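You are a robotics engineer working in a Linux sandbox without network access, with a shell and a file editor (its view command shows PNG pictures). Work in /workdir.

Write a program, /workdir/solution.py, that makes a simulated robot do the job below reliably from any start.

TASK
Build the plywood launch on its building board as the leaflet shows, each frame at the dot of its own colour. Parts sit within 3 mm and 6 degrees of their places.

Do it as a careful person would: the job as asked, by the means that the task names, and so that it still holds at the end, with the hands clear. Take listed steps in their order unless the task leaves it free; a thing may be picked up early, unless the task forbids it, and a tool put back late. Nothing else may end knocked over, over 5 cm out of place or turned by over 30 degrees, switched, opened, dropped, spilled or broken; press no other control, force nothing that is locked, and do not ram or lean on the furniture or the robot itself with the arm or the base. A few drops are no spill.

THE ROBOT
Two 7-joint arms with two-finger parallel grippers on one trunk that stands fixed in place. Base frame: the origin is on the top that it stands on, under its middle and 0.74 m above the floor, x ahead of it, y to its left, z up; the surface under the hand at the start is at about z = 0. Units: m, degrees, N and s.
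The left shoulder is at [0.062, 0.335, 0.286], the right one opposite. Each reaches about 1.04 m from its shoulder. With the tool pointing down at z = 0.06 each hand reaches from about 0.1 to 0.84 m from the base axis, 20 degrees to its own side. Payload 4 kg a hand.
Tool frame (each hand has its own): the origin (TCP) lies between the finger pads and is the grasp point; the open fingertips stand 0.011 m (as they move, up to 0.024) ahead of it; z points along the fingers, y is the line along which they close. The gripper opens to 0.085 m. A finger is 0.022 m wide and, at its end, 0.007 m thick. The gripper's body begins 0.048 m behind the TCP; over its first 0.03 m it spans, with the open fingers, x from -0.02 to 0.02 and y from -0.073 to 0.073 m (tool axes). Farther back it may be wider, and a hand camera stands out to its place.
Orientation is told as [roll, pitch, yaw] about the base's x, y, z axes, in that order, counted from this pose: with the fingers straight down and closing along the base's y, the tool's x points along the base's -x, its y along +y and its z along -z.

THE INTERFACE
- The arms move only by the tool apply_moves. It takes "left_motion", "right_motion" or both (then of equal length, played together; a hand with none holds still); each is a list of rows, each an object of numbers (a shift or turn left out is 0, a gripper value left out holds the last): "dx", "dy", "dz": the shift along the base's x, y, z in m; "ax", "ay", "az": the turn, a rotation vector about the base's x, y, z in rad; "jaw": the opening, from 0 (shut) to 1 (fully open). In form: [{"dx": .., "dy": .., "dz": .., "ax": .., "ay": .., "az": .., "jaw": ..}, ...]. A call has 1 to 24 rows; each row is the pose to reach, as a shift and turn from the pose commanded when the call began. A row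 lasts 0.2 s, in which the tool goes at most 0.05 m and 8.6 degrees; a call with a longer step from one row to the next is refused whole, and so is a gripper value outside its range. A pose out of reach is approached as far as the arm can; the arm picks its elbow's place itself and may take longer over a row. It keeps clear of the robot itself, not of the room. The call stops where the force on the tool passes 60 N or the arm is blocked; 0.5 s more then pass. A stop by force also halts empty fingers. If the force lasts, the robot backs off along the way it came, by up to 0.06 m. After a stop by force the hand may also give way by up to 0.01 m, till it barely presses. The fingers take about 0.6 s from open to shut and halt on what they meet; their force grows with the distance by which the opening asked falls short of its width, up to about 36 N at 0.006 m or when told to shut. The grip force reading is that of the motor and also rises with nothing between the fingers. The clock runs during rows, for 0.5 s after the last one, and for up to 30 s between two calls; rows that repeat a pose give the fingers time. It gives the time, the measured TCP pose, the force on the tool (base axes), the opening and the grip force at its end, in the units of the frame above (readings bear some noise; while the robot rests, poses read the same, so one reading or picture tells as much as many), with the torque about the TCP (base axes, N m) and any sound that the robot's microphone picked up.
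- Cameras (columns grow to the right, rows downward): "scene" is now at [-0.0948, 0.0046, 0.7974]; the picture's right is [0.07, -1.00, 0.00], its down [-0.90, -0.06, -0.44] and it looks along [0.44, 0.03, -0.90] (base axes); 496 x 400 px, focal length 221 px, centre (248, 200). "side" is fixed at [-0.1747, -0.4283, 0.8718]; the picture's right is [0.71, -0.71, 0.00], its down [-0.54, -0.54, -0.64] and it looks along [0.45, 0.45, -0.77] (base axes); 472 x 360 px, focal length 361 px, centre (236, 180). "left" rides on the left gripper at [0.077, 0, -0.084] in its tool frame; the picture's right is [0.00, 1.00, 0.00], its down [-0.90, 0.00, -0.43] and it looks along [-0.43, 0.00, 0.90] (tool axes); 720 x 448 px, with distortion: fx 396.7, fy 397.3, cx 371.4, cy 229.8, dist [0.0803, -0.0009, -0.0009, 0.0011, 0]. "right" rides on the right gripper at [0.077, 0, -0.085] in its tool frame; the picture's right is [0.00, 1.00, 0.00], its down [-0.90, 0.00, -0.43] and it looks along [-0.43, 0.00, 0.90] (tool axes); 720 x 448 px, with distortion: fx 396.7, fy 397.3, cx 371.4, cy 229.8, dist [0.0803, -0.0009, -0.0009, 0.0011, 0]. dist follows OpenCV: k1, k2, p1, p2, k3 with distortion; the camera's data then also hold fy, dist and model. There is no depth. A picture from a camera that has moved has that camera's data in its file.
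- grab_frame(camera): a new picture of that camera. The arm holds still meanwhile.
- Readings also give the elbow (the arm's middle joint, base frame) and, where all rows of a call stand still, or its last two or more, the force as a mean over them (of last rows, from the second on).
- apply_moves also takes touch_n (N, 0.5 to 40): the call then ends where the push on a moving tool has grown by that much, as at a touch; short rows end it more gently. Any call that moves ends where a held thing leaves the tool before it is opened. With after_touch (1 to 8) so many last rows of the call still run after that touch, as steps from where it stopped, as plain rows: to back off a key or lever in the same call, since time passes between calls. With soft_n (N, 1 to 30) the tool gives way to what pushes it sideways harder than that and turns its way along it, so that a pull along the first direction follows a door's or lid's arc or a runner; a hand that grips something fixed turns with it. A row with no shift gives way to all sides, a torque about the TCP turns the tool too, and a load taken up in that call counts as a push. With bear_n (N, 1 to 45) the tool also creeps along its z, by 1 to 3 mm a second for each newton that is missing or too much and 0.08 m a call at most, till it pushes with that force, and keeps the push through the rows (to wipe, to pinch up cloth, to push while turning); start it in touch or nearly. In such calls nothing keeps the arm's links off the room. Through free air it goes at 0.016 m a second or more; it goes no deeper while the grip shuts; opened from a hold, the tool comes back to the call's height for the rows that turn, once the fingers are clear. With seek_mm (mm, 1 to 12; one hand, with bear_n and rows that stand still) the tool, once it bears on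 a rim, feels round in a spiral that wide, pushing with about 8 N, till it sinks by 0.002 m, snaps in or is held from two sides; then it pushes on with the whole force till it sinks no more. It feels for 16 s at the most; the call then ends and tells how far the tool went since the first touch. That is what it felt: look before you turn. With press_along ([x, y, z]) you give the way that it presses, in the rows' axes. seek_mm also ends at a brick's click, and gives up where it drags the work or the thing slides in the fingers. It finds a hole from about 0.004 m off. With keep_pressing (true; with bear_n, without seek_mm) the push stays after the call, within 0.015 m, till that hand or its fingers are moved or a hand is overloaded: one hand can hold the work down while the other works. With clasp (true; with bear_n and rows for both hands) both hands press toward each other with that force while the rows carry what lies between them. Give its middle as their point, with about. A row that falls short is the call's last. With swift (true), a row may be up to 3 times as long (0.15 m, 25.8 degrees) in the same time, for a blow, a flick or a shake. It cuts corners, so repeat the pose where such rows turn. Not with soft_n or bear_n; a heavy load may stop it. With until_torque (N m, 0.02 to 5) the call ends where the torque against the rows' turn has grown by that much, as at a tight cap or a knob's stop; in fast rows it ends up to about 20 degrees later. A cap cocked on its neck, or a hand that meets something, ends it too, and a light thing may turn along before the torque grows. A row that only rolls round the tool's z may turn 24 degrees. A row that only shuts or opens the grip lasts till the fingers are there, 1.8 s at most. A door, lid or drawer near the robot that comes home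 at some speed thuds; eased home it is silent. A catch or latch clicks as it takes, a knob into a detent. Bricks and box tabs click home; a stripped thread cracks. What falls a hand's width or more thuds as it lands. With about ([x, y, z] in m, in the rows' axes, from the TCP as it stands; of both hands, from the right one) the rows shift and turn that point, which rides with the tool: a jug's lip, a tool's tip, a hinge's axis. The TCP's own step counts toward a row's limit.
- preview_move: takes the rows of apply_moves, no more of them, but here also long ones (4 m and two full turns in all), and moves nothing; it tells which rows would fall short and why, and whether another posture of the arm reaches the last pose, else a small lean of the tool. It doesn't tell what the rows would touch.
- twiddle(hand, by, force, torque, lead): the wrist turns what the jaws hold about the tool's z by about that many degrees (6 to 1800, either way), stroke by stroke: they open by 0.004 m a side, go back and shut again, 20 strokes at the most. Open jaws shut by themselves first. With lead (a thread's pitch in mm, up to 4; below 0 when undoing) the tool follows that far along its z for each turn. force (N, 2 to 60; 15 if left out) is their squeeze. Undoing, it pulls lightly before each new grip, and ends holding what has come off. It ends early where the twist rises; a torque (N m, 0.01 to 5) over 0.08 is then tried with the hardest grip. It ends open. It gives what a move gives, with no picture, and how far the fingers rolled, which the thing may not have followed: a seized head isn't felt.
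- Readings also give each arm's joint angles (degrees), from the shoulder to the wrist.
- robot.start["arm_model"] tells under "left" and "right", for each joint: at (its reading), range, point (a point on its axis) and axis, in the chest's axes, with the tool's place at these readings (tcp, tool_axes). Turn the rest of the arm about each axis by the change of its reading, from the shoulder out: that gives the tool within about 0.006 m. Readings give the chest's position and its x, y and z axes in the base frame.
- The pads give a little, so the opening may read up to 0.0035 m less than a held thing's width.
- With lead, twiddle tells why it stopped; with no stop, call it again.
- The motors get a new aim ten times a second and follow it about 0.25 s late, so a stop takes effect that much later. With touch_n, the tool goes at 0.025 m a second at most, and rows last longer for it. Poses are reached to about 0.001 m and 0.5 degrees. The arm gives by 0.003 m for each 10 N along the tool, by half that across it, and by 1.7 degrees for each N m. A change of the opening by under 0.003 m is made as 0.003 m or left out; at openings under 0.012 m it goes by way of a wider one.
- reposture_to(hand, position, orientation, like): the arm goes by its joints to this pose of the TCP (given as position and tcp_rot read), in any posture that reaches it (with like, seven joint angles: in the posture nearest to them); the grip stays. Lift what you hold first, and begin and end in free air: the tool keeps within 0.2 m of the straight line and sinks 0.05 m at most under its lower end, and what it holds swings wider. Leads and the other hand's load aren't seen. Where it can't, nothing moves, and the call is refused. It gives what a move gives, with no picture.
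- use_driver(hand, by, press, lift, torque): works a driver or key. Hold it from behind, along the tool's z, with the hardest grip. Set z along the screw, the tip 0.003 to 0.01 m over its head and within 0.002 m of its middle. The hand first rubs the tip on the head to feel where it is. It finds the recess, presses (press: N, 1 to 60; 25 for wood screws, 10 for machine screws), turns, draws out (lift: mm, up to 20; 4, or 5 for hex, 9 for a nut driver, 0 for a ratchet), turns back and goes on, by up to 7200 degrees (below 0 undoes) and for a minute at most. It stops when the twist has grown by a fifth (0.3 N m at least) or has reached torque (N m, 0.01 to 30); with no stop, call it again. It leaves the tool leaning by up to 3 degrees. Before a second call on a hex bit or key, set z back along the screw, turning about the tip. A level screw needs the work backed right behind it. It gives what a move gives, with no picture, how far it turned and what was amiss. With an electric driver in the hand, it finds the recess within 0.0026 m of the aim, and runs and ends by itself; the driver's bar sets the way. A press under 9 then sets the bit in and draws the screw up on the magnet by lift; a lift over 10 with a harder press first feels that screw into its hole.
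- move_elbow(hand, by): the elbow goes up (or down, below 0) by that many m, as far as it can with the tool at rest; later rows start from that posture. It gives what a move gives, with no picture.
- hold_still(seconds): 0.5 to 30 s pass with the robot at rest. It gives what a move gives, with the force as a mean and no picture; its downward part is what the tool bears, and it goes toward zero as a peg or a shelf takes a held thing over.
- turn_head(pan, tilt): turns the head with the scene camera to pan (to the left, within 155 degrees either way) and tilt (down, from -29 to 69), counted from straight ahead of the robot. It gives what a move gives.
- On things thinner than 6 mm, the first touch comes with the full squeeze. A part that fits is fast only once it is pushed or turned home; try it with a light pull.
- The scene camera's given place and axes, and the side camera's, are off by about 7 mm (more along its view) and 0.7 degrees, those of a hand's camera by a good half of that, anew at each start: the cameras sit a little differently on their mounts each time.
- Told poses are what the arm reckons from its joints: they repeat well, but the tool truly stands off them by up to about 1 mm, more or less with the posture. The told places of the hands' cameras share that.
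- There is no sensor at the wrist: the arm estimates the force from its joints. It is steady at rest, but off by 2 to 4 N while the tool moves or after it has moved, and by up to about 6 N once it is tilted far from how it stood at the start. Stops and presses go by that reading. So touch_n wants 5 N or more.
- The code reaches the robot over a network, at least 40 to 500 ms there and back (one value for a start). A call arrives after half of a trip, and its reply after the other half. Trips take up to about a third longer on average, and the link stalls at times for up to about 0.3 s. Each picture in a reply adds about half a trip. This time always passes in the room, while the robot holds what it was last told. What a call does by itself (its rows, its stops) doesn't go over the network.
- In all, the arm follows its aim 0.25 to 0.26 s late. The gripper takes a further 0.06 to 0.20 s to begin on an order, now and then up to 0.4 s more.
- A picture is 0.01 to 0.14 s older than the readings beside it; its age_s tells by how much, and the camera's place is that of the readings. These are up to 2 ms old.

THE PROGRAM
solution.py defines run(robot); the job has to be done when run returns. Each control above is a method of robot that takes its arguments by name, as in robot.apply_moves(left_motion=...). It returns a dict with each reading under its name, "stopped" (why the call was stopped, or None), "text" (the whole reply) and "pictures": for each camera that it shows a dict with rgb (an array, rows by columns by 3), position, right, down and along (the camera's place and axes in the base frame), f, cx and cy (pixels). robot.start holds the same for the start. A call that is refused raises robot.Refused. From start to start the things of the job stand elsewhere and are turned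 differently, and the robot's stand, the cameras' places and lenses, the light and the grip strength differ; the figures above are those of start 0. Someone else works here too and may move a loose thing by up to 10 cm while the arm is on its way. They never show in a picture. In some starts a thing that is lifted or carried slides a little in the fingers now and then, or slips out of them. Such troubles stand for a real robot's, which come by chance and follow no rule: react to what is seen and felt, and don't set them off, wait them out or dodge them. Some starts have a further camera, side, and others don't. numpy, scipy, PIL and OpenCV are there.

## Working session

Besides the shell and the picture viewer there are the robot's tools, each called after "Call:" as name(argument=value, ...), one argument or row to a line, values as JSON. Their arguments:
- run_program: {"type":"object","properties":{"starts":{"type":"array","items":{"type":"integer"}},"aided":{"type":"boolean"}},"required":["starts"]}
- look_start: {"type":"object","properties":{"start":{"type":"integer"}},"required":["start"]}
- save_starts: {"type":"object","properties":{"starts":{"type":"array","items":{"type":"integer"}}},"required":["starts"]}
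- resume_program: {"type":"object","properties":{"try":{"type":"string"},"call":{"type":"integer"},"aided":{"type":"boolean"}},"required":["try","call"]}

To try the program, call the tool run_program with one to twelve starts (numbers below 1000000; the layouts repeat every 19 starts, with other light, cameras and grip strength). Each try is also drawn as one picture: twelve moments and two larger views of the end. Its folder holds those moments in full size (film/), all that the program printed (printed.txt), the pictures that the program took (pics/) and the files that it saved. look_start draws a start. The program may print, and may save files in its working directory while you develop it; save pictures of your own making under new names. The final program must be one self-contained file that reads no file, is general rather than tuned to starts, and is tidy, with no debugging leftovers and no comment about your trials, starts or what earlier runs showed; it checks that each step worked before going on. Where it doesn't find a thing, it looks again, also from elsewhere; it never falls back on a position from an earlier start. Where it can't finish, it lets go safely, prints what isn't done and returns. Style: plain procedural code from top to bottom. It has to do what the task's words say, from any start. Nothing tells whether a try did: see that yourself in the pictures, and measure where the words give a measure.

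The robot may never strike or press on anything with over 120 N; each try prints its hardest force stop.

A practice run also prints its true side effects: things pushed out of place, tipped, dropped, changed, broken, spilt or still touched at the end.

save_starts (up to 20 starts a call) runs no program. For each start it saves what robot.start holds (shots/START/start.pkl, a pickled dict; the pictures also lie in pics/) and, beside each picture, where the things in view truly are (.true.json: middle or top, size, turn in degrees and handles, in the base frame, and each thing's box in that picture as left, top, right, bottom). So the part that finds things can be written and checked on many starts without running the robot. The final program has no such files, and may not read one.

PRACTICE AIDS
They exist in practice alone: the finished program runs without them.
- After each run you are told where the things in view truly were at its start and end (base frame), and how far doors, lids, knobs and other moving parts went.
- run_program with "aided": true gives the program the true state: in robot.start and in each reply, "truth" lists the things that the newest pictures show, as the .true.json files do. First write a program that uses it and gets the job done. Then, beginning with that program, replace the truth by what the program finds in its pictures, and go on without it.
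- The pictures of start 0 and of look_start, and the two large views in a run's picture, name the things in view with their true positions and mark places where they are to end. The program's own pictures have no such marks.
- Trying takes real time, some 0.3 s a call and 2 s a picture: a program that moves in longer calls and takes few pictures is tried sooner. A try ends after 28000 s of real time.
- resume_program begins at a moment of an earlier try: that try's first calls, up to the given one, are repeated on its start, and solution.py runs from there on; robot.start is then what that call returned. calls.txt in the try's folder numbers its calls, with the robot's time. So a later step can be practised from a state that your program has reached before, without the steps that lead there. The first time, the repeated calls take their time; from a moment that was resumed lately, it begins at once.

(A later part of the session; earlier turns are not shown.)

```bash
cd /workdir && ls && wc -l p*.py && cat p4_arm.py
```

```text
acc.py
ba.py
build_dev.sh
cache
core.py
dev.py
dg.py
dig.py
e1.py
e2.py
e3.py
ed.py
ends.py
ex.py
kin.py
kin2.py
kin3.py
kin4.py
lib0.py
m_survey.py
mk.py
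mkfinal.py
mont.py
old
p0_dev.py
p1_camera.py
p2_shapes.py
p2b_parts.py
p3_fit.py
p4_arm.py
p5_see.py
p6_find.py
p6b_fallen.py
p7_survey.py
p8_pick.py
p9_place.py
pics
q.py
runs
shots
sm.py
solution.py
start0
t1.py
t10.py
t11.py
t12.py
t13.py
t14.py
t15.py
t16.py
t17.py
t18.py
t19.py
t2.py
t20.py
t21.py
t22.py
t23.py
t24.py
t25.py
t26.py
t27.py
t28.py
t29.py
t3.py
t30.py
t31.py
t32.py
t33.py
t4.py
t5.py
t6.py
t7.py
t8.py
t9.py
top.py
v1.py
view
x1.py
x2.py
x3.py
   196 p0_dev.py
   117 p1_camera.py
   143 p2_shapes.py
   175 p2b_parts.py
    96 p3_fit.py
   454 p4_arm.py
    93 p5_see.py
   149 p6_find.py
   217 p6b_fallen.py
   208 p7_survey.py
   536 p8_pick.py
   229 p9_place.py
  2613 total


# ---------------------------------------------------------------- what the program knows as it goes

HANDS = ("left", "right")
cell = {}


class Trouble(Exception):
    """A step that didn't work out."""


class Blocked(Trouble):
    """A move that the arm can't make."""


def attempt(times, step, *arguments):
    """Runs a step till it works out, so many times at most; tells whether it did."""
    for _ in range(times):
        try:
            step(*arguments)
            return True
        except Trouble as trouble:
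            print(trouble)
            note("TROUBLE", trouble)  # DEV
    return False


def other(hand):
    return HANDS[1 - HANDS.index(hand)]


def tool_pose(hand):
    reading = cell["reading"]
    rotation = Rotation.from_euler("xyz", reading[hand + "_tcp_rot"], degrees=True).as_matrix()
    return pose(reading[hand + "_position"], rotation) @ TOOL_DOWN


def joints(hand):
    return np.array(cell["reading"][hand + "_joint angles"], float)


def opening(hand):
    return float(np.clip(cell["reading"][hand + "_opening"], 0, FULL_OPENING))


# ---------------------------------------------------------------- the arms' kinematics

def arm_chain(hand, angles):
    """For rows of joint angles: a point on each joint's axis, the axes, and the tool's pose."""
    start = cell["start"]
    model = start["arm_model"][hand]
    turns = np.radians(angles - model["at"])
    R = np.tile(np.array(start["chest axes"], float).T, (len(angles), 1, 1))
    p = np.tile(np.array(start["chest position"], float), (len(angles), 1))
    points, axes = [], []
    for k, (point, axis) in enumerate(zip(np.array(model["point"]), unit(np.array(model["axis"])))):
        points.append(R @ point + p)
        axes.append(R @ axis)
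        R = R @ Rotation.from_rotvec(turns[:, k, None] * axis).as_matrix()
        p = points[-1] - R @ point
    tools = np.tile(np.eye(4), (len(angles), 1, 1))
    tools[:, :3, :3] = R @ np.array(model["tool_axes"]).T
    tools[:, :3, 3] = R @ np.array(model["tcp"]) + p
    return np.stack(points, 1), np.stack(axes, 1), tools


def shoulder(hand):
    start = cell["start"]
    return start["chest position"] + np.array(start["arm_model"][hand]["point"][0]) @ start["chest axes"]


def reach(hand, angles, goal, rounds=12):
    """From each row of joint angles, the least change that brings the tool to the goal; and whether it got there."""
    angles = np.array(angles, float)
    for _ in range(rounds):
        points, axes, tools = arm_chain(hand, angles)
        miss = np.c_[goal[:3, 3] - tools[:, :3, 3],
                     0.3 * Rotation.from_matrix(goal[:3, :3] @ tools[:, :3, :3].transpose(0, 2, 1)).as_rotvec()]
        there = np.linalg.norm(miss, axis=1) < 0.3 * MM
        if there.all():
            break
        J = np.concatenate([np.cross(axes, tools[:, None, :3, 3] - points), 0.3 * axes], 2)
        step = (J @ np.linalg.solve(J.transpose(0, 2, 1) @ J + 1e-4 * np.eye(6), miss[..., None]))[..., 0]
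        angles += np.degrees(step / np.maximum(1, abs(step).max(1, keepdims=True) / 0.6))
    return angles, there


def joint_room(hand, angles):
    """Degrees to spare at the tightest joint; the joints that turn about the links count less."""
    limits = np.array(cell["start"]["arm_model"][hand]["range"])
    return (np.minimum(angles - limits[:, 0], limits[:, 1] - angles) * [0.4, 1, 0.4, 2, 0.4, 1, 0.4]).min(1)


def arm_balls(points):
    """Middles and radii of balls that cover the arm from the shoulder to the wrist's last joint."""
    links = [(1, 3, (0, 0.25, 0.5, 0.75)), (3, 5, (0, 0.25, 0.5, 0.75)), (5, 6, (0, 0.35, 0.7, 1))]
    middles = [points[:, a] + t * (points[:, b] - points[:, a]) for a, b, steps in links for t in steps]
    return np.stack(middles, 1), np.array([65, 55, 50, 55, 70, 50, 45, 45, 60, 45, 42, 42]) * MM


# ---------------------------------------------------------------- the room

def to_segment(points, a, b):
    a, b = np.array(a, float), np.array(b, float)
    t = np.clip((points - a) @ (b - a) / ((b - a) @ (b - a)), 0, 1)
    return length(points - a - t[..., None] * (b - a))


def to_box(points, low, high):
    inside = np.minimum(points - low, high - points)
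    return length(np.minimum(inside, 0)) - np.maximum(least(inside), 0)


def to_furniture(points):
    """Distance to the two walls and to the leaflets that stand behind the building board."""
    x, y, _ = np.moveaxis(carry(inv(cell["board"]), points), -1, 0)
    room = np.minimum(x + 0.44, 0.505 - y)
    for leaflet in cell["leaflets"]:
        x, y, z = np.moveaxis(carry(inv(leaflet), points), -1, 0)
        beside, before = abs(x) - 0.213, np.maximum(0.498 * z - 0.867 * (y + 0.003), z - 0.268)
        room = np.minimum(room, np.where((beside > 0) & (before > 0), np.hypot(beside, before), np.maximum(beside, before)))
    return room


def to_column(points, hand):
    foot = shoulder(hand)
    return np.minimum(to_segment(points, (*foot[:2], 0), (*foot[:2], 0.2)) - 0.048,
                      length(points - (*foot[:2], 0.286)) - 0.068)


def to_robot(points, hand, rivals=None):
    """Distance to the head's post and to the other arm, as it stands or else in any of the rival postures."""
    post = np.minimum(to_segment(points, (-0.01, 0, 0.09), (-0.12, 0, 0.8)) - 0.03,
                      to_box(points, np.array([-0.07, -0.045, 0]), np.array([0.07, 0.045, 0.095])))
    room = np.minimum(post, to_column(points, other(hand)))
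    hand_balls = np.array([(0, 0, 0, 35), (0, 0, -45, 70), (0, 0, -120, 58), (65, 0, -110, 52), (55, 0, -155, 60)]) * MM
    if other(hand) in cell["held"]:
        thing = cell["held"][other(hand)]
        hand_balls = np.r_[hand_balls, [(*point, 0.015) for point in part_points(thing["kind"], thing["in hand"], 24)]]
    places, _, tools = arm_chain(other(hand), np.array([joints(other(hand))] if rivals is None else rivals))
    middles, radii = arm_balls(places)
    for arm, tool in zip(middles, tools):
        gaps = cdist(points.reshape(-1, 3), np.r_[arm, carry(tool, hand_balls[:, :3])]) - np.r_[radii, hand_balls[:, 3]]
        room = np.minimum(room, least(gaps).reshape(room.shape))
    return room


def arm_room(hand, angles, load, rivals=None):
    """For rows of joint angles, the room (m) about the arm and about the points that ride with the tool."""
    points, _, tools = arm_chain(hand, angles)
    middles, radii = arm_balls(points)
    arm = np.minimum(np.minimum(to_furniture(middles), to_robot(middles, hand, rivals)), middles[..., 2] - 0.09)
    arm[:, 6:] = np.minimum(arm[:, 6:], to_column(middles[:, 6:], hand))
    riders = load @ tools[:, :3, :3].transpose(0, 2, 1) + tools[:, None, :3, 3]
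    about = np.minimum(np.minimum(to_furniture(riders), to_robot(riders, hand, rivals)), to_column(riders, hand))
    return np.minimum((arm - radii)[:, 1:].min(1), about.min(1))


def best_posture(hand, goals, load, rivals=None, margin=0.009):
    """Joint angles at the first of the goals from which the arm goes best along all of them, and their cost."""
    side = 1 if hand == "left" else -1
    to_wrist = carry(goals[0], (0, 0, -0.31)) - shoulder(hand)
    bearing = np.degrees(np.arctan2(to_wrist[1], to_wrist[0]))
    last = side * (heading(goals[0] @ TOOL_DOWN) - bearing)
    seeds = [(-side * bearing + k * swing, 15 + 0.4 * abs(swing), swing, 105, 0, 60, 180 - last)
             for swing in (-75, -50, -25, -10, 0, 10, 25, 50, 75) for k in (0.4, 0.9)]
    angles, good = reach(hand, seeds, goals[0], 16)
    first = angles = (angles[good] + 180) % 360 - 180
    cost = np.zeros(len(first))
    for goal in goals:
        if not len(first):
            break
        angles, there = reach(hand, angles, goal)
        spare, room = joint_room(hand, angles), arm_room(hand, angles, load, rivals)
        elbow = arm_chain(hand, angles)[0][:, 3, 2]
        cost = np.maximum(cost, 0.1 * np.maximum(15 - spare, 0) + 60 * np.maximum(0.04 - room, 0) + 3 * (0.71 - elbow)
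                          + 0.003 * abs(angles[:, 2]))
        good = there & (spare > 4) & (room > margin)
        first, angles, cost = first[good], angles[good], cost[good]
    return (first[np.argmin(cost)], cost.min()) if len(first) else (None, np.inf)


# ---------------------------------------------------------------- things on the bench

def next_part():
    return next((thing for thing in cell["things"] if not thing["home"]), None)


def obstacles(without=None):
    """All that stands on the bench, as (shape, pose)."""
    return cell["fixtures"] + [(SHAPES[thing["kind"]], thing["pose"]) for thing in cell["things"]
                               if thing["pose"] is not None and thing is not without]


def cloud(things):
    return np.concatenate([carry(T, model["skin"]) for model, T in things] + [np.zeros((0, 3))])


def relief(things, step, spread):
    """A function that gives the height of the things under points, on a grid of this step; each is spread by so many cells."""
    def index(points):
        return tuple(np.moveaxis(np.clip((points[..., :2] + 1) / step, 0, len(heights) - 1).astype(int), -1, 0))

    points, heights = cloud(things), np.zeros((round(2 / step),) * 2, np.float32)
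    np.maximum.at(heights, index(points), points[:, 2])
    heights = cv2.erode(cv2.dilate(heights, np.ones((2 * spread + 5,) * 2)), np.ones((5, 5)))
    return lambda places: heights[index(places)]


def skyline():
    """A function that gives the height that the hands keep above when they travel."""
    heights = relief(obstacles(), 0.01, 3)
    return lambda places: np.maximum(heights(places), 0.05 if cell["fixtures"] else 0.11)


def bench_room(tool, width):
    """The hand's room above the mat, which the fingertips may graze."""
    return min(0.03, carry(tool, hand_corners(width))[:, 2].min() + 0.002)


def hand_room(tool, width, points, room=None):
    """The distance from the hand at this pose and opening to the nearest of the points; at most the room given, else that above the mat."""
    room = bench_room(tool, width) if room is None else room
    local = carry(inv(tool), points)
    local = local[(abs(local[:, 0]) < 0.13) & (abs(local[:, 1]) < 0.1) & (local[:, 2] < 0.055)]
    for b in hand_boxes(width) * MM:
        margin = max(room, 0)
        near = (local[:, 2] < b[5] + margin) & (local[:, 0] > b[0] - margin) & (local[:, 0] < b[1] + margin)
        room = to_box(local[near], b[0::2], b[1::2]).min(initial=room)
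    return room


def part_points(kind, T, count):
    own = SHAPES[kind]["points"]
    return carry(T, own[::max(1, len(own) // count)])


def load_with(width, kind=None, in_hand=None):
    """Points of a hand and of the part that it holds, in the tool's frame."""
    return hand_corners(width) if kind is None else np.r_[hand_corners(width), part_points(kind, in_hand, 60)]


def load_of(hand):
    thing = cell["held"].get(hand, {})
    return load_with(opening(hand), thing.get("kind"), thing.get("in hand"))


# ---------------------------------------------------------------- moving

def holds(hand, width):
    """Whether the fingers stand about as far apart as a part is wide."""
    return width - min(0.005, 0.7 * width) < opening(hand) < width + 0.004


def held_pose(hand):
    return tool_pose(hand) @ cell["held"][hand]["in hand"]


def lose_track(thing, T, fallen):
    """Notes that a part is no longer at the pose T, and whether it may have fallen over."""
    thing.update(pose=None, home=False, last=T, fallen=fallen)


def send(command, **arguments):
    try:
        cell["reading"] = getattr(cell["robot"], command)(**arguments)
    except cell["robot"].Refused as refusal:
        note("refusal", str(refusal)[:200])  # DEV
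        raise Blocked(f"{command} was refused: {refusal}") from None
    if "left the tool" in (cell["reading"]["stopped"] or ""):
        note("LEFT", cell["reading"]["stopped"])  # DEV
        cell["reading"] = cell["robot"].hold_still(seconds=1)
    for hand in list(cell["held"]):
        if not holds(hand, cell["held"][hand]["width"]):
            lose_track(cell["held"][hand], held_pose(hand), True)
            thing = cell["held"].pop(hand)
            note("LOST", cell["reading"]["stopped"], opening(hand), brief(tool_pose(hand)))  # DEV
            send("hold_still", seconds=1)
            note("then", cell["reading"]["stopped"], opening(hand))  # DEV
            raise Trouble(f"the {thing['kind']} slipped out of the fingers")
    return cell["reading"]


def rows_to(hand, goal, step):
    now = tool_pose(hand)
    way = np.r_[goal[:3, 3] - now[:3, 3], Rotation.from_matrix(goal[:3, :3] @ now[:3, :3].T).as_rotvec()]
    count = int(np.ceil(max(min(np.linalg.norm(way[:3]) / step, 24), np.linalg.norm(way[3:]) / 0.12, 1)))
    return [dict(zip(("dx", "dy", "dz", "ax", "ay", "az"), (way * k / count).tolist())) for k in range(1, count + 1)]


def move(hand, goal, step=0.03, **options):
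    """A short, straight move of the tool."""
    return send("apply_moves", **{hand + "_motion": rows_to(hand, goal, step)}, **options)


def arrived(hand, goal):
    distance, angle = difference(tool_pose(hand), goal)
    return distance < 0.006 and angle < 3


def check_arrived(hand, goal):
    if not arrived(hand, goal):
        note("SHORT", "%.3f m %.1f deg" % difference(tool_pose(hand), goal), cell["reading"][hand + "_wrist_force"])  # DEV
        raise Blocked(f"the {hand} hand didn't get there ({cell['reading']['stopped'] or 'it fell short'})")


def move_freely(hand, goal, step=0.03):
    """A move through free air; if it falls short with nothing pushing on the hand, it is made good once."""
    reading = move(hand, goal, step)
    if not arrived(hand, goal) and not reading["stopped"] and length(np.array(reading[hand + "_wrist_force"])) < 10:
        move(hand, goal, step)
    check_arrived(hand, goal)


def move_exactly(hand, goal):
    """A move that is made good till the readings agree with the goal."""
    for _ in range(3):
        move_freely(hand, goal, 0.01)
        distance, angle = difference(tool_pose(hand), goal)
        if distance < 0.0003 and angle < 0.2:
            break


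def set_opening(hand, width):
    send("apply_moves", **{hand + "_motion": [{"jaw": float(np.clip(width / FULL_OPENING, 0, 1))}] * 2})


def headroom(hand, angles, load, heights):
    """For rows of joint angles, how far the points that ride with the tool are above the things on the bench."""
    tools = arm_chain(hand, angles)[2]
    riders = load @ tools[:, :3, :3].transpose(0, 2, 1) + tools[:, None, :3, 3]
    return (riders[..., 2] - heights(riders)).min(1)


def way_is_clear(hand, start, end, load, heights):
    """Whether the arm can go straight by its joints between two postures."""
    angles = np.linspace(start, end, max(3, int(abs(end - start).max() / 4)))
    tcp = arm_chain(hand, angles)[2][:, :3, 3]
    if to_segment(tcp, tcp[0], tcp[-1] + 1e-6).max() > 0.15 or tcp[:, 2].min() < min(tcp[[0, -1], 2]) - 0.035:
        return False
    if headroom(hand, angles, load, heights).min() < 0.018:
        return False
    room = arm_room(hand, angles, load)
    return bool((room > np.minimum(0.025, np.minimum(room[0], room[-1]) - 0.002)).all())


def ladder(hand, T, start, load, heights):
    """(Pose, posture) pairs above a pose of the tool, clear of all things, that it can go straight to: right up, else aslant."""
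    [start], _ = reach(hand, [start], T)
    needed = min(arm_room(hand, start[None], load)[0] - 0.002, 0.009)
    lowest = min(headroom(hand, start[None], load, heights)[0] - 0.001, 0.02)
    for way in [UP] + [carry(turn("z", yaw), (0.8, 0, 1)) for yaw in range(0, 360, 45)]:
        rungs, angles = [], start
        for rise in np.arange(0, 0.3, 0.025):
            [angles], [there] = reach(hand, [angles], shift(*rise * way) @ T)
            above = headroom(hand, angles[None], load, heights)[0]
            if not there or joint_room(hand, angles[None])[0] < 1 or arm_room(hand, angles[None], load)[0] < needed or above < lowest:
                break
            if above > 0.02:
                rungs.append((shift(*rise * way) @ T, angles))
        if rungs:
            return rungs[:1] + rungs[1:6:2]
    return []


def plan_way(hand, goal, angles, barred):
    """The (pose, posture) pairs of a short way: straight up, on by the joints, and to straight above the goal."""
    load, heights, random = load_of(hand), skyline(), np.random.default_rng(len(barred))
    starts, ends = ladder(hand, tool_pose(hand), joints(hand), load, heights), ladder(hand, goal, angles, load, heights)
    if not starts or not ends:
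        raise Blocked(f"the {hand} hand has no room to rise")
    between = starts[0][1] + random.uniform(-0.3, 1.3, (600, 1)).clip(0, 1) * (ends[0][1] - starts[0][1])
    between += random.normal(0, 1, (600, 7)) * random.uniform(0.3, 1, (600, 1)) * [35, 25, 25, 25, 25, 25, 30]
    good = ((joint_room(hand, between) > 6) & (arm_room(hand, between, load) > 0.04) & (headroom(hand, between, load, heights) > 0.04)
            & (arm_chain(hand, between)[2][:, 2, 2] < 0.2))
    stops = starts + ends + [(arm_chain(hand, q[None])[2][0], q) for q in between[good][:80]]
    postures = np.array([q for _, q in stops])
    last = range(len(starts), len(starts) + len(ends))
    costs = abs(postures[:, None] - postures).max(2) + 40
    costs[:, last] += [200 * T[2, 3] for T, _ in ends]
    queue = [(200 * T[2, 3] + costs[k, last].min(), 200 * T[2, 3], [k]) for k, (T, _) in enumerate(starts)]
    reached = set()
    while queue:
        _, cost, way = heapq.heappop(queue)
        if way[-1] in reached or (len(way) > 1 and (any(abs(postures[way[-2:]] - leg).max() < 12 for leg in barred)
                                                    or not way_is_clear(hand, *postures[way[-2:]], load, heights))):
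            continue
        if way[-1] in last:
            return [stops[k] for k in way]
        reached.add(way[-1])
        for k in set(range(len(starts), len(stops))) - reached:
            step = cost + costs[way[-1], k]
            heapq.heappush(queue, (step + (0 if k in last else costs[k, last].min()), step, way + [k]))
    raise Blocked(f"the {hand} arm has no clear way")


def swing(hand, angles):
    """Goes by the joints to a posture; the robot tips a held thing only a little at a time, so that takes several stages."""
    ups = arm_chain(hand, np.linspace(joints(hand), angles, 20))[2][:, 2, :3]
    stages = 1 + int(length(np.diff(ups, axis=0)).sum() / 0.45) * (hand in cell["held"])
    for posture in np.linspace(joints(hand), angles, stages + 1)[1:]:
        [T] = arm_chain(hand, posture[None])[2]
        rotation = Rotation.from_matrix(T[:3, :3] @ TOOL_DOWN[:3, :3]).as_euler("xyz", degrees=True)
        send("reposture_to", hand=hand, position=T[:3, 3].tolist(), orientation=rotation.tolist(), like=posture.tolist())
        if not arrived(hand, T):
            break


def travel(hand, goal, angles=None):
    """Takes the tool up, over everything on the bench, and down to the goal."""
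    if angles is None:
        angles = best_posture(hand, [goal], load_of(hand))[0]
    if angles is None:
        raise Blocked(f"the {hand} arm has no posture for the place")
    barred = []
    while len(barred) < 5:
        way = plan_way(hand, goal, angles, barred)
        if way[0][0][2, 3] > tool_pose(hand)[2, 3] + 0.003:
            move_freely(hand, way[0][0])
        for (_, before), (T, posture) in zip(way, way[1:]):
            try:
                swing(hand, posture)
            except Blocked:
                note("refused", hand, np.round(before), np.round(posture))  # DEV
                barred.append(np.array([before, posture]))
                break
            check_arrived(hand, T)
        else:
            if way[-1][0][2, 3] > goal[2, 3] + 0.003:
                move_freely(hand, goal)
            return
    raise Blocked(f"the {hand} arm has no way that the robot takes")


def upright(position, yaw, lean=0):
    """The tool pointing down; a lean above 0 tips the fingers toward the camera's side."""
    return pose(position) @ turn("z", yaw) @ turn("y", lean) @ TOOL_DOWN


def park(hand):
    """Takes the hand up and aside, out of the other arm's way."""
    if hand == "left":
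        goal = upright((0.33, cell["board"][1, 3] + 0.28, 0.3), 180)
    else:
        goal = upright((0.27, -0.6, 0.3), 130)
    if difference(tool_pose(hand), goal)[0] > 0.02:
        travel(hand, goal)
    cell["parked"][hand] = joints(hand)


def alone(hand):
    """The other arm's posture as it will be when the hand works by itself."""
    return [cell["parked"][other(hand)]]
```

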